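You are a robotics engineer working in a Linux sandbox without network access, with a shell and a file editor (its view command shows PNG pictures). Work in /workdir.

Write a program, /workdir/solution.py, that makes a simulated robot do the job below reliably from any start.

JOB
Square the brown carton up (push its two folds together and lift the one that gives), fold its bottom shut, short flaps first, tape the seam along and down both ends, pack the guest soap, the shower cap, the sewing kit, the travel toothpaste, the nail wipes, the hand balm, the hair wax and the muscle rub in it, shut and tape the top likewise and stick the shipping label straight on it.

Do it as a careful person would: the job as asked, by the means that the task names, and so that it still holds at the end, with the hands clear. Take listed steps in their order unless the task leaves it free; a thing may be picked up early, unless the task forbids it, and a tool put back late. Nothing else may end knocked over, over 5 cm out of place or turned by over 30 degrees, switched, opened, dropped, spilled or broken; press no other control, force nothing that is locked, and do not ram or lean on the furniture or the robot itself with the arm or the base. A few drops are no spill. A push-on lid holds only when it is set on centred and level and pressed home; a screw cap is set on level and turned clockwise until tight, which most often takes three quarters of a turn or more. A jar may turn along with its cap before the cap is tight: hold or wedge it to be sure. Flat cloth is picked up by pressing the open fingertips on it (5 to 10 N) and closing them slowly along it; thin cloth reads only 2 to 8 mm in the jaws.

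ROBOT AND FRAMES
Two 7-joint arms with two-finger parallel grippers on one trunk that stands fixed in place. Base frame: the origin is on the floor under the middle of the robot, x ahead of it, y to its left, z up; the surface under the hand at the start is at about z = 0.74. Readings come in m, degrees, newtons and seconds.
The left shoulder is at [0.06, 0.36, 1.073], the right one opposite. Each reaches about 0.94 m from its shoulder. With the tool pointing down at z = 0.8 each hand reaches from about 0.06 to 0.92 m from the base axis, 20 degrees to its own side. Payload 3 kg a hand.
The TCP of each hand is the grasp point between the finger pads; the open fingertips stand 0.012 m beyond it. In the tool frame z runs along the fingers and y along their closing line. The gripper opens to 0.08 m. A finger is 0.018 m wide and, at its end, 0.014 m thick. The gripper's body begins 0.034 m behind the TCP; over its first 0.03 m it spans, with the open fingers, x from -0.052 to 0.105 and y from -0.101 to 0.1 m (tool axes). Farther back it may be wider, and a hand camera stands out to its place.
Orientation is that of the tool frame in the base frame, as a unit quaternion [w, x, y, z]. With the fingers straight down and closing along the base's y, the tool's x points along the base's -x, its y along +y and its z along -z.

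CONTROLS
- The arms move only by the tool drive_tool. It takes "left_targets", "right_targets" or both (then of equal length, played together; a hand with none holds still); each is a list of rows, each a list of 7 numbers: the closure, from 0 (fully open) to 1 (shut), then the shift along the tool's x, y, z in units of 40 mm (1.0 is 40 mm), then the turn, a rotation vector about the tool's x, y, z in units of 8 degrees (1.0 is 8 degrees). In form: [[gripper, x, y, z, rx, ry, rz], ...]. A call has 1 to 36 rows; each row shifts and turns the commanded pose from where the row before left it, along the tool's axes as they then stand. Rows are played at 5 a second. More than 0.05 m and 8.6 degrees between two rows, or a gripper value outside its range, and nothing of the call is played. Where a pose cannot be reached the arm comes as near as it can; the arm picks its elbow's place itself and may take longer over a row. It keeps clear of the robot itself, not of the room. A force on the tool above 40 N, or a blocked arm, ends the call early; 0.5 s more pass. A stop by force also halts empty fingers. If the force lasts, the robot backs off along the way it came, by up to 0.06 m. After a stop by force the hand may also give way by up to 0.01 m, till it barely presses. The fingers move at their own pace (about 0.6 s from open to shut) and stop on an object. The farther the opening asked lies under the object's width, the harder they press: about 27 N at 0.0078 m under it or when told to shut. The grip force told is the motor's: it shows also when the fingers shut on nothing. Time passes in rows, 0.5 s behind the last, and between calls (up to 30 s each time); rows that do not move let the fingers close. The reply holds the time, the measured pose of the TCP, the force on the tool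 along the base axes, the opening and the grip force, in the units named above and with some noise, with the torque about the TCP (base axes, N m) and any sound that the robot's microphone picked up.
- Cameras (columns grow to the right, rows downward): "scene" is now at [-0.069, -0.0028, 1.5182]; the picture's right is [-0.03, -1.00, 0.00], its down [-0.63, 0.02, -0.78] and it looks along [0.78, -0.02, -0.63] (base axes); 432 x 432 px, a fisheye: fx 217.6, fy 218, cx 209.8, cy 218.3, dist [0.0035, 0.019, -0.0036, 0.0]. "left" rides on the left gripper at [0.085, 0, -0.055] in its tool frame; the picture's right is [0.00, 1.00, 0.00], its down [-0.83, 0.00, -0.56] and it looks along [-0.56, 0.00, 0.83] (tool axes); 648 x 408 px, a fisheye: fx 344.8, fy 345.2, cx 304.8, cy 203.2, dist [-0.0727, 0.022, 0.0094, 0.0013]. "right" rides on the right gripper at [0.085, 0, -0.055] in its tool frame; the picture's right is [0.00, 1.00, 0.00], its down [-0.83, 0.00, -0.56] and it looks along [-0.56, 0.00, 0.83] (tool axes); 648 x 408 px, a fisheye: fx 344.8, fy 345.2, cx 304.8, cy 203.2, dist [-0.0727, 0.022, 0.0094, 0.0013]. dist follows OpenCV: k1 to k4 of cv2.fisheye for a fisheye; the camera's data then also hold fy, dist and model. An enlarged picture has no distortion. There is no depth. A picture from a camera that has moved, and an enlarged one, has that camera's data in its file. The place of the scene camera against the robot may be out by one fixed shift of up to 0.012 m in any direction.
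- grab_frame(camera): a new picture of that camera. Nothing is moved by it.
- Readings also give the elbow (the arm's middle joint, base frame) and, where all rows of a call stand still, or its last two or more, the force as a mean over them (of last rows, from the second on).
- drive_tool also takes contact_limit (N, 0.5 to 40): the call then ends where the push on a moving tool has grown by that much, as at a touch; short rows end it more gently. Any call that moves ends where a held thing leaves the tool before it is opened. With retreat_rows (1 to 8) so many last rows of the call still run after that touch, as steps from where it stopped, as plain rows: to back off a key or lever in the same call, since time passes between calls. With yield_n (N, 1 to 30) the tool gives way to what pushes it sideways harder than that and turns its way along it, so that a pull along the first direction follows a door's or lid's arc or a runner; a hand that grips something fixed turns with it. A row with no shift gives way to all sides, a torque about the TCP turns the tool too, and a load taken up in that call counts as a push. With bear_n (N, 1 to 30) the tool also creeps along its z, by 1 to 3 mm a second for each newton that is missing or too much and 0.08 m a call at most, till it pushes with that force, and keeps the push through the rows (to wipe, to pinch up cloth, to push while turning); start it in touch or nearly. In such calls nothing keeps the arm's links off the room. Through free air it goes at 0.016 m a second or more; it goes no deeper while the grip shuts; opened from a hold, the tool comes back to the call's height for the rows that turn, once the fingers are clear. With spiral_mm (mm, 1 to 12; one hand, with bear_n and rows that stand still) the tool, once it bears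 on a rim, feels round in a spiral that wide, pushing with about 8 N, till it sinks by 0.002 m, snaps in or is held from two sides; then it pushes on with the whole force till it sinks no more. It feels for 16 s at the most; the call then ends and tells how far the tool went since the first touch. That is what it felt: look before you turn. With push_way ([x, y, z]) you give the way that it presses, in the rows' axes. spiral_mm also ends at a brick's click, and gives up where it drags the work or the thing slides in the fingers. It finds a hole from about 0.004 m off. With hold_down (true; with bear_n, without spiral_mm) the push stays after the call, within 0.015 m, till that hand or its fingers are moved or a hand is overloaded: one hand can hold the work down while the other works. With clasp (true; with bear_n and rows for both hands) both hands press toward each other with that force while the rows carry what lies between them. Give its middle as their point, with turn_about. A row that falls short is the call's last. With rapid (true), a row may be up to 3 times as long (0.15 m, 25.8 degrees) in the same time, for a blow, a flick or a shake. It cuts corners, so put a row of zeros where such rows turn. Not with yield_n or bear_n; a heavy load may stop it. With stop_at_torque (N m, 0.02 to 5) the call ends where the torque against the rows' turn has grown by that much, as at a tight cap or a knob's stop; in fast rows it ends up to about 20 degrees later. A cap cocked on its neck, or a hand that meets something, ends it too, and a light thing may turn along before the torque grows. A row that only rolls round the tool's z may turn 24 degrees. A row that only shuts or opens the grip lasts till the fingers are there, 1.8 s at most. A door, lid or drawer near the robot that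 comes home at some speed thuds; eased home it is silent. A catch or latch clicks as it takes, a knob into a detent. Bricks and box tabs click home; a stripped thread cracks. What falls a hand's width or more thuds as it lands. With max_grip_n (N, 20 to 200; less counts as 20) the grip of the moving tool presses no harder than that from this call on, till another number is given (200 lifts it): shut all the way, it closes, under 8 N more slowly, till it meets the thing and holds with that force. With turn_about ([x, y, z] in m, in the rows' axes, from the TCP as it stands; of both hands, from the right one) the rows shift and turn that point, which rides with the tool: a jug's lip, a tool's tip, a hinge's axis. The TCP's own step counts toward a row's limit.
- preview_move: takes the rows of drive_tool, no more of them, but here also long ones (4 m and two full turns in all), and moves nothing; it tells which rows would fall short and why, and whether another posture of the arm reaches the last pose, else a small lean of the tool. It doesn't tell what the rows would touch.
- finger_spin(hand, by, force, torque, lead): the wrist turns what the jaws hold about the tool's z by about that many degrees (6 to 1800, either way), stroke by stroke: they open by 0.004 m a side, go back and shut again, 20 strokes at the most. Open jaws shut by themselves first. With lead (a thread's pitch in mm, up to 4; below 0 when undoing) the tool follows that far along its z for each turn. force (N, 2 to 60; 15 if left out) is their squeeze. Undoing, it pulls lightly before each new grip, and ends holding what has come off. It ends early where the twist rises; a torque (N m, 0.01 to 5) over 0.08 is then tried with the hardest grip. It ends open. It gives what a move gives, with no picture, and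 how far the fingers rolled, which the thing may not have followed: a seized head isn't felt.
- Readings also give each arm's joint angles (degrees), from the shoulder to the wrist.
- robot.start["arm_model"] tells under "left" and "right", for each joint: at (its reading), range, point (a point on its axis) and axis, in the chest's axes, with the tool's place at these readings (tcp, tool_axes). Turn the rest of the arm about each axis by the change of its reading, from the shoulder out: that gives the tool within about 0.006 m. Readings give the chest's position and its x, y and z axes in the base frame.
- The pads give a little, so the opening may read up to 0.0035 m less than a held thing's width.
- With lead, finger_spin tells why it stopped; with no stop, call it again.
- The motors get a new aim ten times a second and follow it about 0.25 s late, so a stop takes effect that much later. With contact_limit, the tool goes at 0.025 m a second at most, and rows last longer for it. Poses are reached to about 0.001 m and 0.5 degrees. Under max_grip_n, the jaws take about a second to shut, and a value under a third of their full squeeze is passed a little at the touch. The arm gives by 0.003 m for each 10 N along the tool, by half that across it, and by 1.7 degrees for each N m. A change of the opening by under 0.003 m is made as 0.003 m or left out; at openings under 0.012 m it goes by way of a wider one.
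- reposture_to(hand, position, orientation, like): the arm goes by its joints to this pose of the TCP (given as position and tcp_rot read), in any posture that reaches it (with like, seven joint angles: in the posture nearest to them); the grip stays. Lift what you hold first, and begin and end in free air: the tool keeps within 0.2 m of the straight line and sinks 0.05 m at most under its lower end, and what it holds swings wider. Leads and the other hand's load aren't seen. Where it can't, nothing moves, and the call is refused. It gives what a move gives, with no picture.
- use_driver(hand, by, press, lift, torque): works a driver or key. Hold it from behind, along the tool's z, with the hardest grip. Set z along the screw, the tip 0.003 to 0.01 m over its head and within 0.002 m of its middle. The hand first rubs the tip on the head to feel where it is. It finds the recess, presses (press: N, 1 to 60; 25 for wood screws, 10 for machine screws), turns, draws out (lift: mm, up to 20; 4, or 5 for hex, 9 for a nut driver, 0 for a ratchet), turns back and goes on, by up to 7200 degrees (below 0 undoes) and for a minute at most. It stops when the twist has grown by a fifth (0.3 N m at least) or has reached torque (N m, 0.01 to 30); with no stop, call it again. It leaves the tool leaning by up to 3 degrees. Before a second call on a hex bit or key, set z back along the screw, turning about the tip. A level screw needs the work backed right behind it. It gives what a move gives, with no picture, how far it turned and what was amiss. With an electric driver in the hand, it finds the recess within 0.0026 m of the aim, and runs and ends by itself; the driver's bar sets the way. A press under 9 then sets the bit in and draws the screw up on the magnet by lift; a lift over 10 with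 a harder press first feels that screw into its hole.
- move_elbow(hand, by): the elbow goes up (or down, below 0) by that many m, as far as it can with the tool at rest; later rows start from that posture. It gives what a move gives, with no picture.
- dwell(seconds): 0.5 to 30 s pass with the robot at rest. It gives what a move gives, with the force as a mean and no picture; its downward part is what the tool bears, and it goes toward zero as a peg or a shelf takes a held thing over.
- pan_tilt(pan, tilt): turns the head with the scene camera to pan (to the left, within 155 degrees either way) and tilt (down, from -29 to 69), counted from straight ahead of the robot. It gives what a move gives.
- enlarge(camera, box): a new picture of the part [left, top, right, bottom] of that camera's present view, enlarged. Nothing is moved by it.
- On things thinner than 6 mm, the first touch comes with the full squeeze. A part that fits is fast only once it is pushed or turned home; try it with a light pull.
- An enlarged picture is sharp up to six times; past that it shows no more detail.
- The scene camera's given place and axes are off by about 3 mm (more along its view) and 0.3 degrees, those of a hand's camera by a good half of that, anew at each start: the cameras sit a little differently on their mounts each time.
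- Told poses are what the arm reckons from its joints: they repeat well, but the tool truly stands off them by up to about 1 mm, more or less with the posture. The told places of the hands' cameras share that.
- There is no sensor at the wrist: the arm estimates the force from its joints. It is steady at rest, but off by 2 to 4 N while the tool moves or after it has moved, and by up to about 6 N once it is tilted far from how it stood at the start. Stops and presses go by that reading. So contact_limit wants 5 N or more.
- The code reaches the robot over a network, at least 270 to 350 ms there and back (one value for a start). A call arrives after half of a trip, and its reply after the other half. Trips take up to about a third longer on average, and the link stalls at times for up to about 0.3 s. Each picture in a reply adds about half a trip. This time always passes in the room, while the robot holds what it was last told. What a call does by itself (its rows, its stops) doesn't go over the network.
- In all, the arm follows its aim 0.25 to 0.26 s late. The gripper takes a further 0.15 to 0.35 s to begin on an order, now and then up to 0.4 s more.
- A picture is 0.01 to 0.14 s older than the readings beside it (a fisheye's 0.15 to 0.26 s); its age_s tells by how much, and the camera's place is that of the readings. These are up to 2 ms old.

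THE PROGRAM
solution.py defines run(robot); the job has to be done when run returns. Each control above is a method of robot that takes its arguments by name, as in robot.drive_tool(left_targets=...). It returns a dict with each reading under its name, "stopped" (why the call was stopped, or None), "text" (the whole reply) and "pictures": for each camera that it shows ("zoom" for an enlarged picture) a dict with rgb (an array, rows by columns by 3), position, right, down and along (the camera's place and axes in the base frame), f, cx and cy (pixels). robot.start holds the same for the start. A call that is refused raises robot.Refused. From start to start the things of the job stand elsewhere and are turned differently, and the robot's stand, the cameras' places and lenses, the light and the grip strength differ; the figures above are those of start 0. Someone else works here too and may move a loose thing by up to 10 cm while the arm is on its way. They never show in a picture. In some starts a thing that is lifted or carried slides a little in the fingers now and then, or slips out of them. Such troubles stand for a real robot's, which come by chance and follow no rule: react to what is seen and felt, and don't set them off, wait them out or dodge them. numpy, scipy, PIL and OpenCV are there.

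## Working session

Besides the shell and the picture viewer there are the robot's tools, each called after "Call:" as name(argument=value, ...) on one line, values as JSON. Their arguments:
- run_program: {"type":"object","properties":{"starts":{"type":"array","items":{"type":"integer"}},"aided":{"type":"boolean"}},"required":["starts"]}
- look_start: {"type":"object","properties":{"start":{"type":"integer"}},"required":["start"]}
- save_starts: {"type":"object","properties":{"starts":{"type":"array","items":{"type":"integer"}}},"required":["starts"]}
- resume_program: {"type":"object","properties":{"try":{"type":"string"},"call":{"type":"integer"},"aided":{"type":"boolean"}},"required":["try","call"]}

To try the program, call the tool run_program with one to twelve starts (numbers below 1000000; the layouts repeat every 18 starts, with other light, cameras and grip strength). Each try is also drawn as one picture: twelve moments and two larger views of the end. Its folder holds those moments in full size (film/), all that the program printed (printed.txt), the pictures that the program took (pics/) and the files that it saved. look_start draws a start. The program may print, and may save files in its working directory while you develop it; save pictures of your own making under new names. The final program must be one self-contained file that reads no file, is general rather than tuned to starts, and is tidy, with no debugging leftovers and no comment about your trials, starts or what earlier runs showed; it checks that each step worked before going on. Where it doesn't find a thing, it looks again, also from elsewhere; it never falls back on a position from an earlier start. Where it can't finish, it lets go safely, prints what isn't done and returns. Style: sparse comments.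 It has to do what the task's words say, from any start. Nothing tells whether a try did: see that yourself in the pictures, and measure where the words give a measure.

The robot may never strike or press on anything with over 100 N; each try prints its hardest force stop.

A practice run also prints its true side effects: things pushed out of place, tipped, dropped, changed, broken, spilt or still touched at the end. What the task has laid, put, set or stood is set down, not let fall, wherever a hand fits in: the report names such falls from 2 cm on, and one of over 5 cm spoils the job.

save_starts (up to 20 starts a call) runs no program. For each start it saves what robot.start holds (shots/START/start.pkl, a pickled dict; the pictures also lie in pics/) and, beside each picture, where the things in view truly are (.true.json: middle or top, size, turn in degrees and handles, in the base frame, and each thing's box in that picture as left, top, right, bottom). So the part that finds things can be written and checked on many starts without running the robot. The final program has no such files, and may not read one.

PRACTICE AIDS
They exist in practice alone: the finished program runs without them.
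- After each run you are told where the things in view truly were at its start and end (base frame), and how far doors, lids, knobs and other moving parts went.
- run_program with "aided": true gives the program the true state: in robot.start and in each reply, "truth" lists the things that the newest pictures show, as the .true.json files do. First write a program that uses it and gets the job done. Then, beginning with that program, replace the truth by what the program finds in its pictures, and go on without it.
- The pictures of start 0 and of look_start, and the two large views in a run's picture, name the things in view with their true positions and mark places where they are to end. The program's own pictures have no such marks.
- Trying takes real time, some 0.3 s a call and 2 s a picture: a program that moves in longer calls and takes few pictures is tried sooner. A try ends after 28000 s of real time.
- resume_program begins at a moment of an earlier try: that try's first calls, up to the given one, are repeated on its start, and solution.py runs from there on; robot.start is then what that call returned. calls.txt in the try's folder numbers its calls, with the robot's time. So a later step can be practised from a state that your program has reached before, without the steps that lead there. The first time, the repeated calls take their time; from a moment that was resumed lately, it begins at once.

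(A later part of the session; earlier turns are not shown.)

```bash
cd /workdir; cat src/h_job.py
```

```text
# ---------------------------------------------------------------- the job

def within(frame, poses):
    return {hand: frame @ np.array(path) for hand, path in poses.items()}


def through(poses):
    return {hand: [pair[hand] for pair in poses] for hand in SIDE}


def require(condition, trouble):
    if not condition:
        raise Trouble(trouble)


class Job:
    def __init__(self, robot):
        self.arms = Arms(robot)
        self.table = self.clutter = self.spot = self.gun = self.label = None
        self.tube, self.angle = None, 0
        self.carton, self.height, self.flaps = None, TALL, np.zeros(4)
        self.goods, self.unpacked = [], list(GOODS)
        self.held = self.last = None

    def let_go(self):
        """Sets down what a hand still holds, where it came from, and lifts both hands clear."""
        arms = self.arms
        arms.sync(*SIDE)
        if self.held:
            (hand, home), self.held = self.held, None
            if arms.width(hand) > .015:
                arms.travel(self.carry_height(), **{hand: raised(home, .02)})
                arms.go(**{hand: raised(home, .001)}, speed=.03)
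        for hand in SIDE:
            if arms.opening[hand] < arms.width(hand) - .002:
                arms.jaws(hand, min(arms.width(hand) + .015, .08))
        away = {hand: (0, .03 * side * (arms.aim[hand][2, 2] > -.5), .01) for hand, side in SIDE.items()}
        arms.move_by(**away)
        arms.move_by(**{hand: (0, 0, max(0, 1 - arms.aim[hand][2, 3])) for hand in SIDE})

    def look_again(self):
        if self.spot is None:
            return
        self.look_around()
        if self.carton is None:
            self.look_at_tube()
        else:
            self.look_at_carton(self.carton, self.flaps, (0, 0, 0, 0), (60, 60, -75, -75), (88, 88, 40, 40))

    def attempt(self, step, tries):
        for left in reversed(range(tries)):
            try:
                return step()
            except Trouble:
                self.let_go()
                if not left:
                    raise
            self.look_again()

    # ------------------------------------------------------------ looking

    def fixtures(self):
        return [part for pose, shape in ((self.gun, GUN), (self.label, FEEDER)) if pose is not None for part in placed(pose, shape)]

    def loose(self, but=None):
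        return [part for good in self.goods if good is not but for part in good.shape()]

    def card(self):
        if self.carton is None:
            return placed(self.tube, tube_shape(self.angle if self.angle > 6 else 0))
        return placed(self.carton, carton_shape(self.height, self.flaps))

    def overviews(self):
        """Pictures of the whole table, each time from elsewhere."""
        for x, aside in ((.66, 0), (.6, -.08), (.64, .07)):
            views = []
            self.arms.opening.update(left=.08, right=.08)
            for y in ((.33, -.18), (.08, -.48)):
                self.arms.travel(1.05, **{hand: tool((x, y[i] + aside, 1.11), 0, -12) for i, hand in enumerate(SIDE)})
                views += [self.arms.view(hand) for hand in SIDE]
            yield views

    def survey(self):
        for views in self.overviews():
            self.table = find_table(views)
            self.gun, self.label = find_gun(views, self.table), find_label(views, self.table)
            tube = find_tube(views, self.table, self.fixtures())
            if tube and self.gun is not None and self.label is not None:
                self.tube, self.angle = tube
                if self.see_goods(views):
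                    break
        else:
            raise Trouble('not all things of the job were found')
        self.clutter = find_clutter(views, self.table, self.fixtures() + self.card() + self.loose())
        x = max(.645, Plan.POINTS[self.table][:, 0].min() + .1)
        self.spot = flat(x, max(0, self.gun[1, 3] + .34), -400 * (x - .645))

    def see_goods(self, views):
        handle = apply(self.gun, block((-.17, 0), (-.045, .01), (0, .055)))
        unmarked = {self.last.name: Plan.grown(self.clutter, .015) == 0} if self.last else None
        self.goods = find_goods(views, self.table, self.fixtures() + self.card() + [handle], self.unpacked, unmarked)
        return len(self.goods) == len(self.unpacked)

    def look_around(self):
        """Finds the gun and the goods anew. The good last handled may be hidden by the open carton."""
        for views in self.overviews():
            gun = find_gun(views, self.table, self.gun)
            self.gun = self.gun if gun is None else gun
            if self.see_goods(views):
                return
        missing = set(self.unpacked) - {good.name for good in self.goods}
        require(self.height == TOP and self.last and missing == {self.last.name}, 'one of the goods is lost')

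    def close_views(self):
        """Pictures of the carton's place from the front corners, each time from elsewhere."""
        x, y = self.spot[:2, 3]
        height = 1.12 if self.height > TOP else 1.05
        for back, aside in ((.13, .22), (.17, .16), (.08, .27)):
            self.arms.opening.update(left=0, right=0)
            self.arms.travel(height - .06, **both(lambda side: tool((x - back, y + side * aside, height))))
            for hand in SIDE:
                if self.arms.wound(hand) > 15:
                    self.arms.unwind(hand)
            yield [self.arms.view(hand) for hand in SIDE]

    def look_at_tube(self):
        for views in self.close_views():
            if found := find_tube(views, self.table, self.fixtures() + self.loose()):
                self.tube, self.angle = found
                return
        raise Trouble('the carton does not lie where it should')

    def look_at_carton(self, expected, *flaps):
        for views in self.close_views():
            if found := find_carton(views, self.table, self.fixtures() + self.loose(), self.height, expected, flaps):
                self.carton, self.flaps = found
                return views
        raise Trouble('the carton does not stand as it should')

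    # ------------------------------------------------------------ goods

    def obstacles(self, parts):
        return Obstacles(np.maximum(Plan.heights(self.fixtures() + parts), self.clutter))

    def carry_height(self):
        return .88 if self.carton is None else .96

    def flat_spot(self):
        return flat(self.spot[0, 3], self.spot[1, 3] + .036, 0)

    def lane(self):
        """The part of the table that the carton, the hands and the gun need."""
        room = [block((-.3, x), (-.3, y), [1]) for x, y in ((.105, .245), (.135, .155), (.275, .05))]
        parts = placed(flat(*self.spot[:2, 3], 0), room) + [apply(self.gun, block((-.2, .05), (-.14, .11), [1]))]
        if self.carton is None:
            parts += [np.vstack(placed(self.tube, tube_shape(0)) + placed(self.flat_spot(), tube_shape(0)))]
        return Plan.grown(Plan.heights(parts), .008) > 0

    def open_carton(self):
        return placed(raised(self.spot, TOP), carton_shape(TOP, (0, 0, -78, -78)))

    def get_ready(self, hand):
        """Parks the other hand, and unwinds this one's arm if need be."""
        arms = self.arms
        other, = set(SIDE) - {hand}
        parked = tool((.5, .45 * SIDE[other], 1.05))
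        if apart(arms.aim[other], parked)[0] > .02:
            arms.travel(self.carry_height(), **{other: parked})
        if arms.wound(hand) > 45:
            arms.travel(self.carry_height(), **{hand: tool((.5, .25 * SIDE[hand], 1.08))})
            arms.unwind(hand)

    def approach(self, good, hand, pose, opening):
        """Brings the hand over the good, has a close look, and goes down to `pose` in the good's frame."""
        arms = self.arms
        self.get_ready(hand)
        arms.opening[hand] = max(opening, .04)
        arms.travel(self.carry_height(), **{hand: raised(good.pose @ pose, .06)})
        evidence = good_evidence([arms.view(hand)], self.table, self.fixtures() + self.card() + self.loose(good))
        seen, fit = evidence.locate(good.shape(np.eye(4)), *good.pose[:2, 3], [yaw_of(good.pose)], .004)
        if good.round:
            seen[:3, :3] = good.pose[:3, :3]
        distance, angle = apart(seen, good.pose)
        require(fit > .2 and distance < .012 and angle < 15, f'the {good.name} is not where it was')
        good.pose, arms.opening[hand] = seen, opening
        arms.go(**{hand: [raised(seen @ pose, z) for z in (.06, .03)]}, speed=.06)
        arms.go(**{hand: seen @ pose}, contact_limit=12)

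    def take(self, good, grip):
        self.last = good
        self.approach(good, grip.hand, grip.pose, grip.opening)
        width = self.arms.jaws(grip.hand, 0)
        require(min(good.size) - .005 < width < grip.opening - .003, f'the {good.name} is not well gripped')
        self.held = grip.hand, good.pose @ grip.pose

    def draw_near(self, candidates):
        for good in candidates:
            if plan := pull(good, self.obstacles(self.card() + self.loose(good))):
                hand, press, path = plan
                move = inverse(good.pose) @ path
                self.approach(good, hand, raised(press, .004), 0)
                self.arms.go(**{hand: good.pose @ raised(press, -.003)}, speed=.02)
                self.arms.go(**{hand: good.pose @ move @ raised(press, -.003)}, speed=.04, spin=15)
                self.arms.move_by(**{hand: (0, 0, .06)})
                good.pose = good.pose @ move[-1]
                return True

    def carry(self, good, grip, goal):
        """Brings the held good over the goal, no higher than it takes to clear what stands on the way."""
        arms, hand = self.arms, grip.hand
        ground = TABLE + np.maximum(Plan.grown(self.obstacles(self.card() + self.loose(good)).heights, .03), .03)
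        body = np.vstack([hand_points(grip.width), *good.shape(inverse(grip.pose))])
        path = np.array(sweep(hand, arms.aim[hand], goal, 17))
        levels = [T[2, 3] + (Plan.at(ground, apply(T, body)) - apply(T, body)[:, 2]).max() + .02 for T in path]
        path[:, 2, 3] = np.minimum(maximum_filter1d(levels, 3), self.carry_height())
        arms.go(**{hand: path[0]})
        arms.go(**{hand: path[1:]}, rest=1)
        arms.sync(hand, share=.3)

    def release(self, good, grip, slack):
        width = self.arms.width(grip.hand)
        require(width > .015, f'the {good.name} slipped out')
        self.arms.jaws(grip.hand, min(width + slack, .08))
        self.held = self.last = None
        self.arms.move_by(**{grip.hand: (0, 0, self.carry_height() - self.arms.aim[grip.hand][2, 3])})

    def set_aside(self, candidates):
        """Moves one of these goods to a free place."""
        later = self.obstacles(self.open_carton())
        allowed = (Plan.depth(self.table) > .025) & ~self.lane()
        for good in candidates:
            now = self.obstacles(self.card() + self.loose(good))
            plans = [(*free_place(good, grip, now, later, allowed), grip) for grip in grips(good, now, False)[:4]]
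            cost, place, grip = min(plans, key=lambda plan: plan[0] + plan[2].cost, default=(np.inf, None, None))
            if cost < np.inf:
                self.take(good, grip)
                self.carry(good, grip, place @ grip.pose)
                self.arms.go(**{grip.hand: raised(place @ grip.pose, .02)}, speed=.12)
                self.arms.go(**{grip.hand: raised(place @ grip.pose, .001)}, speed=.03)
                self.release(good, grip, grip.opening - grip.width)
                good.pose = place
                return True

    def make_room(self):
        """Clears the carton's lane of goods, and slides the flat carton to its spot."""
        later = self.obstacles(self.open_carton())
        for _ in range(3 * len(GOODS)):
            lane = self.lane()
            awkward = [good for good in self.goods if Plan.at(lane, good.shape()[0]).any() or not grips(good, later, True)]
            awkward.sort(key=lambda good: good.pose[0, 3])
            if self.set_aside(awkward):
                continue
            distance, angle = apart(self.tube, self.flat_spot())
            if self.angle < 12 and (distance > .012 or angle > 4):
                self.slide_flat()
            elif not self.draw_near(awkward):
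                require(not any(Plan.at(lane, good.shape()[0]).any() for good in self.goods), 'goods stay in the way')
                return
        raise Trouble('the goods stay in the way')

    def put_in(self, good, grip):
        x, y, behind = BERTHS[good.name]
        heading = 180 if x < 0 else 0
        berth = self.carton @ shift(x, y, LONG_CREASE + CARD - .034) @ turn('z', heading) @ tool((-behind, 0, 0))
        self.take(good, grip)
        self.carry(good, grip, berth)
        self.arms.go(**{grip.hand: raised(berth, .075)}, speed=.12)
        try:
            self.arms.go(**{grip.hand: berth}, contact_limit=12)
        except Trouble:
            require(self.arms.pose(grip.hand)[2, 3] < berth[2, 3] + .024, f'the {good.name} does not go in')
        self.release(good, grip, .012)
        self.goods.remove(good)
        self.unpacked.remove(good.name)

    def put_next_in(self):
        for good in self.goods:
            if ways := grips(good, self.obstacles(self.card() + self.loose(good)), True):
                self.put_in(good, ways[0])
                return True

    def push_carton(self, y):
        """Pushes the open carton sideways, with two fingers against the inside of a long wall."""
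        hand = 'left' if y > self.carton[1, 3] else 'right'
        side, goal = SIDE[hand], flat(self.spot[0, 3], y, yaw_of(self.spot), self.carton[2, 3])
        inside, against = (tool((0, side * (WIDE / 2 - HALF_FINGER - gap), LONG_CREASE - .008), -90 * side) for gap in (.015, 0))
        self.get_ready(hand)
        self.arms.opening[hand] = .08
        self.arms.travel(self.carry_height(), **{hand: raised(self.carton @ inside, .055)})
        self.arms.go(**{hand: self.carton @ inside}, contact_limit=10)
        self.arms.go(**{hand: [self.carton @ against, goal @ against, goal @ inside]}, speed=.06)
        self.arms.move_by(**{hand: (0, 0, .12)})
        self.look_at_carton(goal, self.flaps)
        self.look_around()

    def pack(self):
        """A good that the carton hides or hems in is fetched while the carton is pushed out of the way."""
        later, middle = self.obstacles(self.open_carton()), self.spot[1, 3]
        for _ in range(len(GOODS) + 6):
            lost = len(self.goods) < len(self.unpacked)
            if abs(self.carton[1, 3] - middle) > .05:
                if lost:
                    print(f'The {self.last.name} is not on the table; it may have fallen into the carton.')
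                    self.unpacked, self.last = [good.name for good in self.goods], None
                hemmed = [good for good in self.goods if not grips(good, later, True)]
                if not (self.set_aside(hemmed) or self.draw_near(hemmed)):
                    self.push_carton(middle)
< truncated lines 310-433 >
...right=.08)
        self.arms.travel(1.05, **within(raised(self.carton, .04), both(lambda side: tucking_across(side, 0, .025))))
        self.arms.go(**tuck([0], .015))
        self.arms.go(**tuck(np.linspace(0, 150, 13)), speed=.05, rest=2)
        self.arms.go(**tuck(np.linspace(150, 60, 7)), speed=.08)
        self.arms.move_by(left=(0, .03, .09), right=(0, -.03, .09))
        self.look_at_carton(self.carton, (85, 85, 0, 0))
        require(min(self.flaps[:2]) > 45, 'the short bottom flaps are not folded')

    def fold_long_bottom(self):
        def fold(angles, gap=0.):
            return within(self.carton, both(lambda side: [folding(side, angle, gap) for angle in angles]))
        arms = self.arms
        arms.opening.update(left=.06, right=.06)
        arms.travel(1.05, **within(raised(self.carton, .04), both(lambda side: folding(side, 0, .035))))
        arms.go(**fold([0], .012))
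        arms.go(**fold(np.linspace(0, 90, 10)), speed=.05, rest=1)
        arms.go(**fold(np.linspace(80, 30, 5)), speed=.08)
        arms.move_by(left=(0, .03, .05), right=(0, -.03, .05))
        self.look_at_carton(self.carton, (90, 90, 45, 45))
        require(min(self.flaps[2:]) > 25, 'the long bottom flaps are not folded')

    def shut_bottom(self):
        arms = self.arms
        self.recentre()
        arms.opening['left'] = .07
        arms.travel(1.02, left=self.carton @ straddling(.08))
        arms.go(left=self.carton @ straddling(.029), speed=.08, rest=1)
        for gap, opening, speed in ((.009, .058, .05), (-.009, .05, .03)):
            arms.opening['left'] = opening
            arms.go(left=self.carton @ straddling(gap), speed=speed)
        self.tape(BOTTOM_TAIL)

    def turn_over(self):
        middle = self.carton
        on_end, upright = (flat(*self.spot[:2, 3], 0, TABLE + z) for z in (END, TOP))
        self.tip_over(middle, shift(0, 0, .015) @ turn('y', -55), FLANK, on_end, .92)
        self.tip_over(on_end, shift(-.04, 0, 0) @ turn('y', -90), FLANK, upright, .92)
        self.arms.move_by(left=(0, .04, .1), right=(0, -.04, .1))
        self.height = TOP
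        self.look_at_carton(upright, np.zeros(4))
        self.straighten()

    def splay(self):
        def push(angles, gap=0.):
            return within(self.carton, both(lambda side: [splaying(side, angle, gap) for angle in angles]))
        arms = self.arms
        arms.opening.update(left=.06, right=.06)
        arms.travel(.98, **within(raised(self.carton, .06), both(lambda side: splaying(side, 0, .016))))
        arms.go(**push([0], .016), speed=.1)
        arms.go(**push(np.linspace(0, -145, 13)), speed=.06, rest=2)
        arms.go(**push(np.linspace(-145, -30, 7)), speed=.1)
        arms.move_by(left=(0, 0, .08), right=(0, 0, .08))
        self.look_at_carton(self.carton, (0, 0, -78, -78))
        require(max(self.flaps[2:]) < -60, 'the long top flaps are not spread')

    def fold_short_top(self):
        def tuck(angles, gap=0.):
            return within(self.carton, both(lambda side: [tucking(side, angle, gap) for angle in angles]))
        arms = self.arms
        arms.opening.update(left=.08, right=0)
        arms.travel(.98, **both(lambda side: shift(0, .05 * side, .07) @ self.carton @ tucking(side, 0, .012)))
        arms.go(**within(raised(self.carton, .06), both(lambda side: tucking(side, 0, .012))))
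        arms.go(**tuck([0], .012), speed=.1)
        arms.go(**tuck(np.linspace(0, 112, 9)), speed=.06, rest=2)
        arms.go(**tuck(np.linspace(112, 40, 7)), speed=.1)
        arms.move_by(left=(0, 0, .07), right=(0, 0, .07))
        arms.move_by(left=(0, .12, 0), right=(0, -.12, 0))
        self.look_at_carton(self.carton, (55, 55, *self.flaps[2:]))
        require(min(self.flaps[:2]) > 35, 'the short top flaps are not folded')

    def shut_top(self):
        def shove(side, angles, gap=0.):
            return [carton @ shoving(side, angle, gap, .06 if side < 0 else 0) for angle in angles]
        self.recentre()
        arms, carton = self.arms, self.carton
        left, right = np.where(self.flaps[2:] < -10, -78, 0)
        arms.opening.update(left=0, right=.05)
        arms.travel(.98, left=carton @ palming(.14), right=shift(0, -.03, .08) @ shove(-1, [right], .02)[0])
        arms.go(right=shove(-1, [right], .02), speed=.1)
        if right < 0:
            arms.go([carton @ palming(gap) for gap in (.05, .01, -.005)], speed=.05, rest=1)
        arms.go(right=shove(-1, np.linspace(right, 62, 13)), speed=.08, rest=1)
        arms.go(carton @ palming(.1 if right < 0 else .14), speed=.08)
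        arms.opening['left'] = .05
        arms.go(shift(0, .03, .1) @ shove(1, [left], .02)[0], shove(-1, (70, 80, 88)), speed=.1)
        arms.go(shove(1, [left], .02), shove(-1, [90], -.002), speed=.1, rest=1)
        arms.go(shove(1, np.linspace(left, 80, 14)), speed=.08, rest=2)
        arms.go(shove(1, np.linspace(70, -20, 6)) + [shift(0, .02, .05) @ shove(1, [-20])[0]], speed=.1)
        arms.opening['left'] = .058
        arms.travel(0, left=raised(carton @ straddling(.012, 0), .05))
        arms.go(carton @ straddling(.012, 0), speed=.1)
        arms.go([carton @ straddling(0, angle) for angle in np.linspace(0, 80, 7)], speed=.06)
        arms.go(carton @ straddling(-.009), speed=.03, rest=1)
        arms.move_by(right=(0, -.08, .08))
        self.tape(TOP_TAIL)

    # ------------------------------------------------------------ tape

    def gun_grip(self):
        """The grip on the gun's handle, tilted no more than it takes to keep the hand off the label's feeder."""
        feeder = Obstacles(Plan.heights(placed(self.label, FEEDER)))
        handle = shift(0, -.0175, .03)
        for tilt in range(0, 13, 2):
            grip = raised(self.gun, .0003 * tilt) @ handle @ turn('x', -tilt) @ inverse(handle) @ GUN_GRIP
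            if feeder.cost('right', np.array([grip, grip @ turn('z', -8)]), .055).max() < np.inf:
                break
        return grip, tilt

    def take_gun(self):
        arms = self.arms
        for _ in range(4):
            arms.opening['right'] = .055
            arms.travel(.93, right=self.gun @ shift(-.04, 0, .16) @ GUN_GRIP)
            found = find_gun([arms.view('right')], self.table, self.gun)
            require(found is not None, 'the tape gun is not where it was')
            moved, self.gun = apart(found, self.gun)[0] > .015, found
            if moved:
                continue
            grip, _ = self.gun_grip()
            arms.travel(0, right=raised(grip @ turn('z', -8), .05))
            try:
                arms.go(right=grip @ turn('z', -8), contact_limit=12)
                arms.go(right=grip, rest=1)
                require(.018 < arms.jaws('right', 0) < .034, 'the tape gun is not well gripped')
                arms.go(right=[raised(grip, .1), self.over_gun()], speed=.15)
                self.held = 'right', grip
                return
            except Trouble:
                arms.jaws('right', .055)
        raise Trouble('the tape gun cannot be taken')

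    def over_gun(self):
        return shift(.7, self.gun[1, 3], max(.94, self.carton[2, 3] + .12)) @ GUN_GRIP

    def put_gun_back(self):
        arms = self.arms
        grip, tilt = self.gun_grip()
        home = raised(grip, .002 + .06 * sin(tilt))
        x, y, z = (inverse(self.carton) @ arms.aim['right'] @ ROLLER)[:3, 3]
        if abs(y) < .15:
            arms.move_by(right=(.015 if x > 0 else -.03, 0, .005))
            up = raised(arms.aim['right'], max(TOP + .04 - z, 0))
            arms.go(right=[up, shift(0, -.14, 0) @ up, self.over_gun()])
        arms.travel(.88, right=raised(home, .03))
        arms.go(right=home, speed=.03, rest=1)
        arms.jaws('right', .055)
        self.held = None
        arms.go(right=[home @ turn('z', -8), raised(home, .15) @ turn('z', -8)], speed=.15, spin=20)

    def tape(self, tail):
        """The left hand already holds both long flaps down; a stop of the right one eases that push."""
        arms = self.arms
        push = arms.now['left_force'][2]
        self.take_gun()
        if (lost := push - arms.now['left_force'][2]) > 5:
            arms.move_by(speed=.02, left=(0, 0, -lost * GIVE))
        try:
            self.roll_tape(tail)
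        finally:
            if arms.width('right') > .015:
                self.put_gun_back()
        arms.move_by(left=(0, .02, .06))
        self.look_at_carton(self.carton, np.full(4, 90))
        require(min(self.flaps) > 70, 'the tape does not hold the flaps')

    def roll_tape(self, tail):
        """Up the far end, along the seam and down the near end, where the blade cuts it."""
        arms, roller = self.arms, ROLLER.copy()
        far, near, top, low = END + ROLLER_RADIUS, -END - ROLLER_RADIUS, TOP + ROLLER_RADIUS, TOP - tail
        skew = OUT_OF_SQUARE if self.height == TOP else -OUT_OF_SQUARE

        def holding(x, z, tilt):
            return self.carton @ rolling(x, z, tilt, skew * tilt / 70) @ inverse(roller)

        def roll(*points, speed=.03, **options):
            """Tells whether tape was heard coming off the roll."""
            before = arms.sounds.count('rip')
            arms.go(right=[holding(*point) for point in points], speed=speed, **options)
            return arms.sounds.count('rip') > before

        def lag(normal):
            return self.carton[:3, :3] @ normal @ ((arms.pose('right') - arms.aim['right']) @ roller)[:3, 3]

        def correct(direction, by):
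            roller[:3, 3] += self.carton[:3, :3] @ direction @ arms.aim['right'][:3, :3] * by

        def bear(point, normal, preload):
            """From free air on, corrects the roller's place in the hand until the carton holds it back by the preload."""
            idle, runs = lag(normal), False
            for _ in range(6):
                runs |= roll(point, speed=.02, rest=1)
                missing = preload - lag(normal) + idle
                if abs(missing) < .0008:
                    return runs
                correct(normal, np.clip(1.2 * missing, -.006, .006))
            require(abs(missing) < .002, 'the tape gun does not meet the carton')
            return runs

        def start_on_end(clear, pressed, heights, tilt, preload):
            """Where no tape runs, the gun has swung in the jaws, and the seam is sought to either side."""
            for aside in (-.009, .018, 0):
                roll((clear, heights[0], tilt), speed=.1, rest=1)
                runs = bear((pressed, heights[0], tilt), (np.sign(clear), 0, 0), preload)
                if roll((pressed, heights[1], tilt), speed=.02) or runs:
                    return
                roll((clear, heights[1], tilt))
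                correct((0, 1, 0), aside)
            raise Trouble('the tape does not stick to an end of the carton')

        above = holding(far + .013, TOP + .05, 0)
        arms.go(right=[shift(0, -.15, 0) @ above, above], rest=1)
        arms.sync('right', share=.5)
        arms.sounds.clear()
        start_on_end(far + .013, far - .015, (low, low + .012), 0, .01)
        whole = roll((far - .015, TOP - .006, 0), (far - .012, top, 0), (END - .006, top + .004, 0), (END - .014, top + .004, 0), speed=.02, rest=1)
        bear((END - .014, top - .005, 0), (0, 0, 1), .0042)
        roll((END - .04, top - .005, 0))
        arms.go([self.carton @ straddling(.014), self.carton @ steadying(.012)], rest=2)
        arms.sync('left')
        arms.go(self.carton @ steadying(-.0065), speed=.03)
        whole &= roll((0, top - .005, 5), (.005 - END, top - .005, 10), speed=.04)
        roll((-.006 - END, top + .002, 30), (near - .004, TOP + .004, 60), (near - .005, TOP - .006, 70), spin=20)
        start_on_end(near - .005, near + .007, (TOP - .013, low + .022), 70, .0035)
        whole &= 'snap' not in arms.sounds
        whole &= roll((near + .007, low + .004, 70), speed=.02, rest=1)
        roll((near - .008, low + .004, 70), (near - .008, low + .008, 40), spin=18)
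        for deeper in np.arange(0, .015, .002):
            roll((near + deeper, low + .008, 40), rest=2)
            if 'snap' in arms.sounds:
                break
        require(whole, 'the tape does not lie in one piece')

    # ------------------------------------------------------------ the label

    def take_label(self):
        """The hand tilts and rolls by way of poses that keep the wrist within its range."""
        arms = self.arms
        arms.opening['right'] = .06
        arms.travel(.98, left=tool((.55, .35, 1)), right=self.label @ tool((-.05, 0, LABEL_HEIGHT + .14), 0, 14))
        found = find_label([arms.view('right')], self.table, self.label)
        require(found is not None, 'the label is not where it was')
        self.label = found
        lifted = found @ shift(-.03, 0, .12) @ pinching(0)
        point, heading = lifted[:3, 3], yaw_of(found) + 25
        tilting = [tool((.6, -.4, 1.02), -70), tool((.65, point[1], 1), heading, 30, 90), tool(point, heading, 56, 90), lifted]
        arms.travel(0, right=tilting[0])
        arms.go(right=tilting[1:] + [raised(found @ pinching(.05), .07)])
        arms.go(right=found @ pinching(.04), speed=.1, rest=1)
        arms.go(right=found @ pinching(0), speed=.04)
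        with suppress(Trouble):
            arms.jaws('right', 0)
        arms.go(right=[found @ shift(-.01, 0, .02) @ pinching(0), lifted], speed=.05)
        arms.go(right=tilting[2::-1], speed=.15)

    def stick_label(self):
        def lay(*steps, **options):
            arms.go(right=[carton @ laying(*step) for step in steps], **options)

        arms, carton, upright = self.arms, self.carton, tool((.6, -.3, 1.02), 150)
        self.take_label()
        arms.travel(0, right=upright)
        lay((35, -.011, .14), rest=1)
        arms.opening['left'] = .052
        arms.travel(0, left=shift(0, .1, 0) @ carton @ pinning(.0725, .025, .05))
        lay((35, -.011, .085), (35, -.014, .072), (42, -.026, .056), (50, -.035, .038), (58, -.038, .022), speed=.04, spin=15)
        arms.go(carton @ pinning(.0725, .025, .012), speed=.1)
        arms.go(carton @ pinning(.0725, .025, -.005), speed=.03, rest=1)
        arms.jaws('right', .012)
        lay((58, -.044, .021), (58, -.056, .021), (58, -.064, .022), (58, -.08, .025), speed=.02)
        arms.go(right=[carton @ laying(58, -.1, .08), shift(0, -.2, .06) @ carton @ laying(58, -.1, .08), upright])
        arms.move_by(left=(0, 0, .015))
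        arms.opening['left'] = .042
        for x in (.021, .007, -.007, -.021):
            arms.go(carton @ pinning(x, .005, .008), speed=.05, rest=1)
            arms.go(carton @ pinning(x, .005, -.0045), speed=.03, rest=1)
            arms.go(carton @ pinning(x, .005, .008), speed=.05)
        arms.move_by(left=(0, .1, .1))
        views = self.look_at_carton(carton, self.flaps)
        askew = find_stuck_label(views, self.carton @ LABEL_PLACE)
        require(askew is not None, 'the label is not on the carton')
        if abs(askew) > 10:
            print(f'The label sticks {abs(askew):.0f} degrees askew.')
```

```bash
cd /workdir; sed -n 305,437p src/h_job.py; cat src/z_run.py
```

```text
                    print(f'The {self.last.name} is not on the table; it may have fallen into the carton.')
                    self.unpacked, self.last = [good.name for good in self.goods], None
                hemmed = [good for good in self.goods if not grips(good, later, True)]
                if not (self.set_aside(hemmed) or self.draw_near(hemmed)):
                    self.push_carton(middle)
            elif not self.unpacked:
                return self.look_at_carton(self.carton, self.flaps)
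            elif lost or not (self.put_next_in() or self.set_aside(self.goods) or self.draw_near(self.goods)):
                stray = self.last if lost else self.goods[0]
                self.push_carton(middle + (.14 if stray.pose[1, 3] < middle else -.14))
        raise Trouble('the goods cannot be taken')

    # ------------------------------------------------------------ the carton

    def slide_flat(self):
        def pressing(pose, z):
            return within(pose, {'left': fingertip((-.02, .05, z), 0, 15, 1), 'right': fingertip((0, -.2, z), -90)})
        goal = self.flat_spot()
        self.arms.opening.update(left=.04, right=.04)
        self.arms.travel(.9, **pressing(self.tube, .025))
        self.arms.go(**pressing(self.tube, .0055), speed=.03, rest=1)
        self.arms.go(**through([pressing(blend(self.tube, goal, share), .0055) for share in (.5, 1)]), speed=.08, spin=15, rest=1)
        self.arms.go(**pressing(goal, .03))
        self.look_at_tube()

    def pop_open(self):
        """Pushes the folds together and lifts the right one; lays the carton down again if it stays flat."""
        def squeeze(*steps):
            arms.go(**within(self.tube, through([squeezing(*step) for step in steps])), speed=.03, rest=1)
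            return arms.squeeze()
        arms = self.arms
        arms.travel(.9, **within(raised(self.tube, .025), squeezing(2.3, -.006)))
        squeeze((2.3, -.006))
        more = np.clip((34 - squeeze((2.3, .016))) / 2000, 0, .006)
        if squeeze((2.3, .016 + more), (6, .015 + more), (10, .013 + more), (15, .01), (20, .007), (30, .004), (35, .003)) < 11:
            return True
        squeeze((20, .004), (4, .006))

    def bend_open(self):
        arms, tube, start = self.arms, self.tube, self.angle
        arms.opening.update(left=.06, right=.06)
        try:
            if start < 12:
                if not self.pop_open():
                    return
                start = 35
            else:
                arms.travel(1, **within(raised(tube, .03), bending(start, start, .015)))
                arms.go(**within(tube, through([bending(start, start, .015), bending(start, start)])), speed=.05)
            arms.go(**within(tube, through([bending(angle) for angle in np.linspace(start, 137, 21)])), speed=.06, rest=2)
            back = [bending(130), bending(120), bending(110, 90), bending(100, 90), bending(90, 82)]
            arms.go(**within(tube, through(back)), speed=.06)
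        finally:
            arms.move_by(left=(0, .03, .015), right=(0, -.03, .015))

    def square_up(self):
        for _ in range(6):
            distance, angle = apart(self.tube, self.flat_spot())
            if self.angle > 72:
                return
            if self.angle < 12 and (distance > .012 or angle > 4):
                self.slide_flat()
            else:
                self.bend_open()
                self.look_at_tube()
        raise Trouble('the carton does not open')

    def clasp(self, path, hold, half):
        """Takes the carton between both hands at `hold`, and carries its middle along the path."""
        def at(middle, squeeze=.007):
            return clasping(middle @ hold, half - squeeze)
        arms, (start, *between, end) = self.arms, path
        arms.opening.update(left=.04, right=.04)
        arms.go(**at(raised(start, .05), -.045))
        arms.go(**at(start, -.012), speed=.1)
        arms.go(**at(start), speed=.03, rest=2)
        require(arms.squeeze() > 5, 'the carton is not between the hands')
        arms.go(**through([at(middle) for middle in between]), speed=.08, spin=22, rest=1)
        arms.go(**at(raised(end, .001)), speed=.02, rest=2)
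        arms.go(**at(raised(end, .001), -.02), speed=.08)

    def tip_over(self, start, hold, half, end, lift):
        """Tips the carton, whose middle is at `start`, forward by a quarter turn to stand at `end`."""
        def at(share, z):
            middle = blend(start, end, share)
            return raised(middle, z - middle[2, 3]) @ turn('y', 90 * share)
        first, last = start[2, 3], end[2, 3]
        steps = (0, first), (0, first + .03), (.17, lift), (.5, lift + .005), (.8, lift), (1, last + .015), (1, last)
        self.clasp([at(*step) for step in steps], hold, half)

    def recentre(self):
        """Brings the carton back to its spot if it was pushed off it, unless spread flaps cover its sides."""
        goal = raised(self.spot, self.height)
        distance, angle = apart(self.carton, goal)
        if (distance > .015 or angle > 7) and min(self.flaps) > -10:
            self.clasp([self.carton, raised(self.carton, .006), raised(goal, .006), goal], shift(0, 0, .03), FLANK)
            self.arms.move_by(left=(0, .04, .1), right=(0, -.04, .1))
            self.look_at_carton(goal, self.flaps)

    def stand_up(self):
        middle = self.tube @ shift(0, -(WIDE / 2 + .028) * cos(self.angle), FLANK)
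        end = flat(self.spot[0, 3] + .02, self.spot[1, 3], 0, TABLE + TALL)
        self.tip_over(middle, shift(0, 0, .028) @ turn('y', -30), END, end, .9)
        self.arms.move_by(left=(0, .02, .1), right=(0, -.02, .1))
        self.look_at_carton(end @ turn('z', 90), np.zeros(4))

    def straighten(self):
        """Turns and shifts the carton to its spot by a pinch on a long flap."""
        goal = raised(self.spot, self.height)
        pinch = tool((0, FLANK - CARD / 2, TALL - .015), 180)
        for _ in range(3):
            distance, angle = apart(self.carton, goal)
            if distance < .012 and angle < 4:
                return
            self.arms.opening['left'] = .04
            self.arms.travel(goal[2, 3] + .17, left=raised(self.carton @ pinch, .04))
            self.arms.go(left=self.carton @ pinch, speed=.08)
            self.arms.jaws('left', 0)
            self.arms.go(left=[raised(blend(self.carton, goal, share), .002) @ pinch for share in np.linspace(0, 1, 7)], speed=.1, spin=30)
            self.arms.go(left=goal @ pinch, speed=.02)
            self.arms.jaws('left', .04)
            self.arms.move_by(left=(0, 0, .05))
            self.look_at_carton(goal, self.flaps)
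        raise Trouble('the carton cannot be turned')

    def fold_short_bottom(self):
        def tuck(angles, gap=0.):
            return within(self.carton, both(lambda side: [tucking_across(side, angle, gap) for angle in angles]))
        self.arms.opening.update(left=.08, right=.08)
        self.arms.travel(1.05, **within(raised(self.carton, .04), both(lambda side: tucking_across(side, 0, .025))))
        self.arms.go(**tuck([0], .015))
        self.arms.go(**tuck(np.linspace(0, 150, 13)), speed=.05, rest=2)
        self.arms.go(**tuck(np.linspace(150, 60, 7)), speed=.08)


def run(robot):
    job = Job(robot)
    steps = [
        ('finding the things', job.survey, 2),
        ('making room', job.make_room, 6),
        ('squaring the carton up', job.square_up, 3),
        ('standing it on end', job.stand_up, 3),
        ('folding the short bottom flaps', job.fold_short_bottom, 3),
        ('turning it seam forward', job.straighten, 3),
        ('folding the long bottom flaps', job.fold_long_bottom, 3),
        ('taping the bottom', job.shut_bottom, 4),
        ('turning it over', job.turn_over, 3),
        ('spreading the top flaps', job.splay, 3),
        ('packing the goods', job.pack, 8),
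        ('folding the short top flaps', job.fold_short_top, 3),
        ('shutting and taping the top', job.shut_top, 4),
        ('sticking the label on', job.stick_label, 3),
    ]
    for done, (_, step, tries) in enumerate(steps):
        try:
            job.attempt(step, tries)
        except Trouble as trouble:
            print(f'Stopped because {trouble}. Not done:', ', '.join(name for name, *_ in steps[done:]))
            return
```

```bash
cd /workdir; cat src/a_base.py src/e_arms.py src/g_poses.py
```

```text
"""Squares a flat carton up, tapes its bottom, packs it, tapes its top and labels it."""
import re
from contextlib import suppress
from dataclasses import dataclass

import cv2
import numpy as np
from scipy.ndimage import maximum_filter1d
from scipy.spatial.transform import Rotation

SIDE = {'left': 1, 'right': -1}
TABLE = 0.74
TIP, HALF_FINGER = 0.012, 0.009
GIVE = 0.0003  # of the arm, for each newton along the tool

LONG, WIDE, CARD, FLAP = 0.22, 0.15, 0.0035, 0.075
LONG_CREASE, SHORT_CREASE = 0.051, 0.047  # above the carton's middle
TOP, END, FLANK = 0.0528, LONG / 2 + CARD, WIDE / 2 + CARD
TALL = LONG_CREASE + FLAP
OUT_OF_SQUARE = 2.5  # degrees that the walls spring back against the folded flaps
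LABEL_HEIGHT, LABEL_LONG, LABEL_WIDE = 0.075, 0.114, 0.076

# name: size, hue, least strength of colour, range of lightness
GOODS = {
    'guest soap': ((.062, .042, .026), 89, .4, (-3, 1)),
    'shower cap': ((.060, .040, .024), -58, .3, (0, 1)),
    'sewing kit': ((.064, .042, .022), 6, .85, (-.45, 1)),
    'travel toothpaste': ((.084, .028, .026), -168, .5, (-3, 1)),
    'nail wipes': ((.070, .030, .030), -38, .6, (-3, 0)),
    'hand balm': ((.040, .040, .036), -107, .4, (-3, 1)),
    'hair wax': ((.040, .040, .036), -7, .45, (-3, -.25)),
    'muscle rub': ((.040, .040, .036), 143, .45, (-3, 1)),
}
# name: where in the carton its middle goes, and how far behind that the fingers hold it
BERTHS = {
    'guest soap': (0, -.023, -.008), 'shower cap': (.07, -.023, .017), 'sewing kit': (-.07, -.023, .017),
    'travel toothpaste': (.047, -.027, 0), 'nail wipes': (-.047, -.027, 0),
    'hand balm': (.052, .023, 0), 'hair wax': (.005, .023, 0), 'muscle rub': (-.052, .023, 0),
}
CARD_HUE, GUN_HUE = 5, -35


class Trouble(Exception):
    pass


# ---------------------------------------------------------------- geometry

def shift(x, y=None, z=None):
    T = np.eye(4)
    T[:3, 3] = x if y is None else (x, y, z)
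    return T


def turn(axis, degrees):
    T = np.eye(4)
    i, j = {'x': (1, 2), 'y': (2, 0), 'z': (0, 1)}[axis]
    T[i, i] = T[j, j] = cos(degrees)
    T[j, i], T[i, j] = sin(degrees), -sin(degrees)
    return T


def sin(degrees):
    return np.sin(np.radians(degrees))


def cos(degrees):
    return np.cos(np.radians(degrees))


def wrap(degrees, period=360):
    return (degrees + period / 2) % period - period / 2


def flat(x, y, yaw, z=TABLE):
    return shift(x, y, z) @ turn('z', yaw)


def yaw_of(T):
    return np.degrees(np.arctan2(T[1, 0], T[0, 0]))


def apply(T, points):
    return np.asarray(points, float) @ T[:3, :3].T + T[:3, 3]


def inverse(T):
    return np.linalg.inv(T)


def rotvec(T):
    return Rotation.from_matrix(T[:3, :3]).as_rotvec()


def apart(A, B):
    D = inverse(A) @ B
    return np.linalg.norm(D[:3, 3]), np.degrees(np.linalg.norm(rotvec(D)))


def blend(A, B, share):
    T = shift(A[:3, 3] + (B[:3, 3] - A[:3, 3]) * share)
    T[:3, :3] = A[:3, :3] @ Rotation.from_rotvec(rotvec(inverse(A) @ B) * share).as_matrix()
    return T


def raised(T, by):
    return shift(0, 0, by) @ T


def tool(point, heading=0., lean=0., roll=0.):
    """Fingers down, then leant so that they point along `heading`. Unless rolled, the camera is behind them."""
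    return shift(point) @ turn('z', heading) @ turn('y', 180 - lean) @ turn('z', roll)


def fingertip(point, heading=0., lean=0., edge=0):
    """The tool with its tip at a point: the tip's middle, or its edge toward (1) or away from (-1) the heading."""
    return tool(point, heading, lean) @ shift(edge * HALF_FINGER, 0, -TIP)


def both(path):
    return {hand: path(side) for hand, side in SIDE.items()}


def block(xs, ys, zs):
    return np.array([[x, y, z] for x in xs for y in ys for z in zs], float)


def drum(x, y, radius, zs):
    return np.array([[x + radius * cos(a), y + radius * sin(a), z] for a in range(0, 360, 20) for z in zs])


def placed(T, parts):
    return [apply(T, part) for part in parts]


# ---------------------------------------------------------------- moving

def heading_of(T):
    return np.degrees(np.arctan2(-T[..., 1, 0] - T[..., 0, 1], T[..., 1, 1] - T[..., 0, 0]))


def from_shoulder(hand, point):
    return point - (.06, .36 * SIDE[hand], 1.073)


def twist(hand, T):
    """How far the wrist is rolled from the middle of its range."""
    out = from_shoulder(hand, T[..., :3, 3])
    return wrap(heading_of(T) - np.degrees(np.arctan2(out[..., 1], out[..., 0])) + 45 * SIDE[hand])


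def reachable(hand, T, limit=.708):
    wrist = from_shoulder(hand, T[..., :3, 3] - .2104 * T[..., :3, 2])
    along = (wrist * T[..., :3, 2]).sum(-1)
    across = np.sqrt((wrist ** 2).sum(-1) - along ** 2)
    cramped = (across < .31) & (np.hypot(along, across) < .62)
    return (np.hypot(along, across - .088) < limit) & (abs(twist(hand, T)) < 155) & ~cramped


def sweep(hand, A, B, count=5):
    """Poses from A to B, with the wrist rolling the way round that it can."""
    by = wrap(heading_of(B) - heading_of(A))
    if max(A[2, 2], B[2, 2]) < -.6:
        by += 360 * round((twist(hand, B) - twist(hand, A) - by) / 360)
    return [blend(A, B @ turn('z', by), share) @ turn('z', -by * share) for share in np.linspace(0, 1, count)]


class Arms:
    def __init__(self, robot):
        self.robot, self.now, self.sounds = robot, robot.start, []
        self.aim = {hand: self.pose(hand) for hand in SIDE}
        self.opening = {hand: self.width(hand) for hand in SIDE}

    def pose(self, hand):
        T = shift(self.now[hand + '_position'])
        T[:3, :3] = Rotation.from_quat(np.roll(self.now[hand + '_tcp_rot'], -1)).as_matrix()
        return T

    def width(self, hand):
        return self.now[hand + '_width']

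    def squeeze(self):
        """The force with which the hands press what lies between them."""
        return (self.now['left_force'][1] - self.now['right_force'][1]) / 2

    def view(self, hand):
        return View(self.robot.grab_frame(camera=hand)['pictures'][hand], self.pose(hand), self.width(hand))

    def sync(self, *hands, share=1.):
        """Takes the measured poses for the commanded ones, or in part, to follow their slow drift."""
        for hand in hands:
            self.aim[hand] = blend(self.aim[hand], self.pose(hand), share)

    def row(self, hand, T):
        step, self.aim[hand] = inverse(self.aim[hand]) @ T, T
        return [float(v) for v in (np.clip(1 - self.opening[hand] / .08, 0, 1), *step[:3, 3] / .04, *np.degrees(rotvec(step)) / 8)]

    def go(self, left=None, right=None, speed=.22, spin=40., rest=0, **options):
        """Drives the hands, in step, through a pose or a list of poses each."""
        paths = {hand: [self.aim[hand], *np.reshape(path, (-1, 4, 4))]
                 for hand, path in zip(SIDE, (left, right)) if path is not None}
        legs = max(map(len, paths.values())) - 1
        paths = {hand: path + path[-1:] * (legs + 2 - len(path)) for hand, path in paths.items()}
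        rows = [5 * max(max(np.divide(apart(*path[i:i + 2]), (speed, spin))) for path in paths.values()) for i in range(legs)]
        marks = np.cumsum([0] + [n + 1e-9 if n < 2 else np.ceil(n) for n in rows])
        steps = np.interp(np.linspace(0, marks[-1], int(np.ceil(marks[-1])) + 1)[1:], marks, range(legs + 1))
        steps = [*steps] + [legs] * rest
        for first in range(0, len(steps), 36):
            targets = {hand + '_targets': [self.row(hand, blend(*path[int(s):int(s) + 2], s % 1)) for s in steps[first:first + 36]]
                       for hand, path in paths.items()}
            self.now = self.robot.drive_tool(**targets, **options)
            self.sounds += re.findall(r'\w+', ' '.join(re.findall(r'^heard:(.*)', self.now['text'], re.M)))
            if self.now['stopped']:
                self.sync(*paths)
                raise Trouble(self.now['stopped'])
            if 'out of reach' in self.now['text']:
                self.sync(*paths)
        if any((np.array(apart(self.aim[hand], path[-1])) > (.006, 4)).any() for hand, path in paths.items()):
            raise Trouble('a pose is out of reach')

    def travel(self, height, speed=.22, **goals):
        """Up to a height, across and down to the goals, all of it in free air."""
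        def lifted(T):
            return raised(T, max(0, height - T[2, 3]))
        self.go(**{hand: sweep(hand, lifted(self.aim[hand]), lifted(goal)) + [goal] for hand, goal in goals.items()},
                speed=speed, rest=1)
        self.sync(*goals, share=.3)

    def move_by(self, speed=.15, **shifts):
        self.go(**{hand: shift(by) @ self.aim[hand] for hand, by in shifts.items()}, speed=speed)

    def jaws(self, hand, opening):
        self.opening[hand] = opening
        self.go(**{hand: self.aim[hand]}, rest=3)
        return self.width(hand)

    def wound(self, hand):
        return abs(self.now[hand + '_joint angles'][2])

    def unwind(self, hand):
        """Turns the upper arm back to its middle while the tool keeps its pose, if there is a way."""
        q, T = self.now[hand + '_joint angles'], self.aim[hand]
        try:
            self.now = self.robot.reposture_to(
                hand=hand, position=T[:3, 3].tolist(), like=[q[0] + q[2], -15, 0, q[3], 0, q[5], q[6]],
                orientation=np.roll(Rotation.from_matrix(T[:3, :3]).as_quat(), 1).tolist())
        except self.robot.Refused:
            return
        if self.now['stopped']:
            self.sync(hand)


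# ---------------------------------------------------------------- where the hands go, in the carton's frames

def way(degrees):
    return np.array([cos(degrees), sin(degrees)])


def at_folds(left, right, left_lean, right_lean):
    """A fingertip of each hand at (y, z) on the lying carton, the cameras facing each other."""
    return {'left': fingertip((0, *left), 90, -left_lean, -1), 'right': fingertip((0, *right), -90, right_lean, -1)}


def squeezing(angle, squeeze):
    """The left fold held down and the right one lifted, both pushed together."""
    left = LONG / 2 + .002 - squeeze + CARD * sin(angle) * (angle > 30), np.interp(angle, (15, 35), (.0036, .0061))
    right = -LONG / 2 - WIDE * cos(angle) + squeeze, WIDE * sin(angle) - .004
    return at_folds(left, right, 10, np.interp(angle, (10, 40), (8, 0)))


def bending(angle, wall=None, gap=0.):
    """The tube bent to an angle; it rolls up on its right lower edge, so that its right wall stands at `wall`."""
    wall = np.interp(angle, (0, 35, 50, 60, 90, 120, 150), (0, 35, 48, 52, 65, 82, 100)) if wall is None else wall
    foot = np.array([-LONG / 2 + np.interp(angle, (35, 90, 150), (0, -.02, 0)), CARD])
    up, out, lean = way(180 - wall), CARD * way(90 - wall) + (gap, 0), .4 * max(0, angle - 70)
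    left = foot + LONG * way(angle - wall) + .01 * up + out
    right = foot + WIDE * up - out - .007 * way(180 - max(wall, 90 - lean))
    return at_folds(left, right, max(10, wall - 28), -lean)


def clasping(frame, half):
    return both(lambda side: frame @ fingertip((0, side * half, 0), 90 * side, -80, -1))


def on_flap(angle, along, off, out=WIDE / 2, crease=LONG_CREASE):
    """The point (outward, up) that lies `along` a flap from its crease and `off` its outer face."""
    return (out + CARD / 2, crease) + along * way(90 + angle) + (off + CARD / 2) * way(angle)


def on_short_flap(angle, along, off):
    return on_flap(angle, along, off, LONG / 2, SHORT_CREASE)


def tucking_across(side, angle, gap=0.):
    """The back of a wide open finger on a short flap, while the seam runs from left to right."""
    out, z = on_short_flap(angle, .035, gap)
    return turn('z', -90) @ fingertip((0, side * (out + .053), z))


def tucking(side, angle, gap=0.):
    """A finger of the open left hand on the near short flap, the shut right hand on the far one."""
    thick, aside = (.013, .0465) if side > 0 else (.026, 0)
    out, z = on_short_flap(angle, .05, gap + thick / 2 * abs(cos(angle)) + .003 * sin(angle))
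    return fingertip((-side * (out + aside), 0, z), 90 * side, -20)


def on_long_flap(side, angle, along, lean, gap=0., face=1, x=0.):
    """Fingertips on the outer (1) or inner (-1) face of a long flap."""
    out, z = on_flap(angle, along, face * (CARD / 2 + gap + HALF_FINGER * abs(cos(angle + lean))) - CARD / 2)
    return fingertip((x, side * out, z), -90 * side, lean)


def folding(side, angle, gap=0.):
    return on_long_flap(side, angle, .05, np.interp(angle, (0, 90), (45, 30)), gap)


def splaying(side, angle, gap=0.):
    return on_long_flap(side, angle, .045, 15, gap, -1)


def shoving(side, angle, gap=0., x=0.):
    """Fingers that slant by 45 degrees: their backs lift a splayed long flap by its edge, then their tips fold it."""
    if angle >= -45:
        return on_long_flap(side, angle, np.interp(angle, (-45, 20), (.06, .048)), 45, gap, x=x)
    out, z = on_flap(angle, FLAP, 0) - .015 * way(45) - (HALF_FINGER + gap) * way(135)
    return fingertip((x, side * out, z), -90 * side, 45)


def palming(gap):
    """The left hand's body across both short flaps, its shut fingers between them."""
    return tool((0, .042, SHORT_CREASE + CARD / 2 + gap), -90, -5) @ shift(0, 0, .034)


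def straddling(gap, angle=90):
    """The left hand's fingers on either side of the seam at its near end, the outer one on the left flap."""
    out, z = on_flap(angle, .048, gap)
    return fingertip((-.097, out - .029, z), 0, 20, -1)


def steadying(gap):
    return fingertip((0, .06, TOP + gap), -90, 40, -1)


# Leant and skewed, so that the handle's tail lies against the hand's camera and the gun cannot twist in the jaws.
GUN_GRIP = tool((-.044, -.0175, .027), 0, 25) @ turn('z', -16)
ROLLER = inverse(GUN_GRIP) @ shift(.1415, -.0505, .025)
ROLLER_RADIUS = .012
BOTTOM_TAIL, TOP_TAIL = .056, .048
LABEL_PLACE = shift(0, -.036, TOP)


def rolling(x, z, tilt, yaw):
    """The gun's roller across the seam at (x, z), the gun nose down and tilted toward the robot."""
    return flat(x, 0, yaw, z) @ turn('y', 90 - tilt) @ turn('x', 90)


def pinching(back):
    """Fingers above and below the label's overhang, pointing at the line where it bends up from the feeder."""
    return tool((-.019, 0, LABEL_HEIGHT + .0005), 0, 56, 90) @ shift(0, 0, -.0315 - back)


def laying(slope, x, z):
    return LABEL_PLACE @ tool((x, 0, z), 0, 90 - slope, 90)


def pinning(x, y, gap):
    return LABEL_PLACE @ fingertip((x, y, gap), -90, 45, -1)
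```

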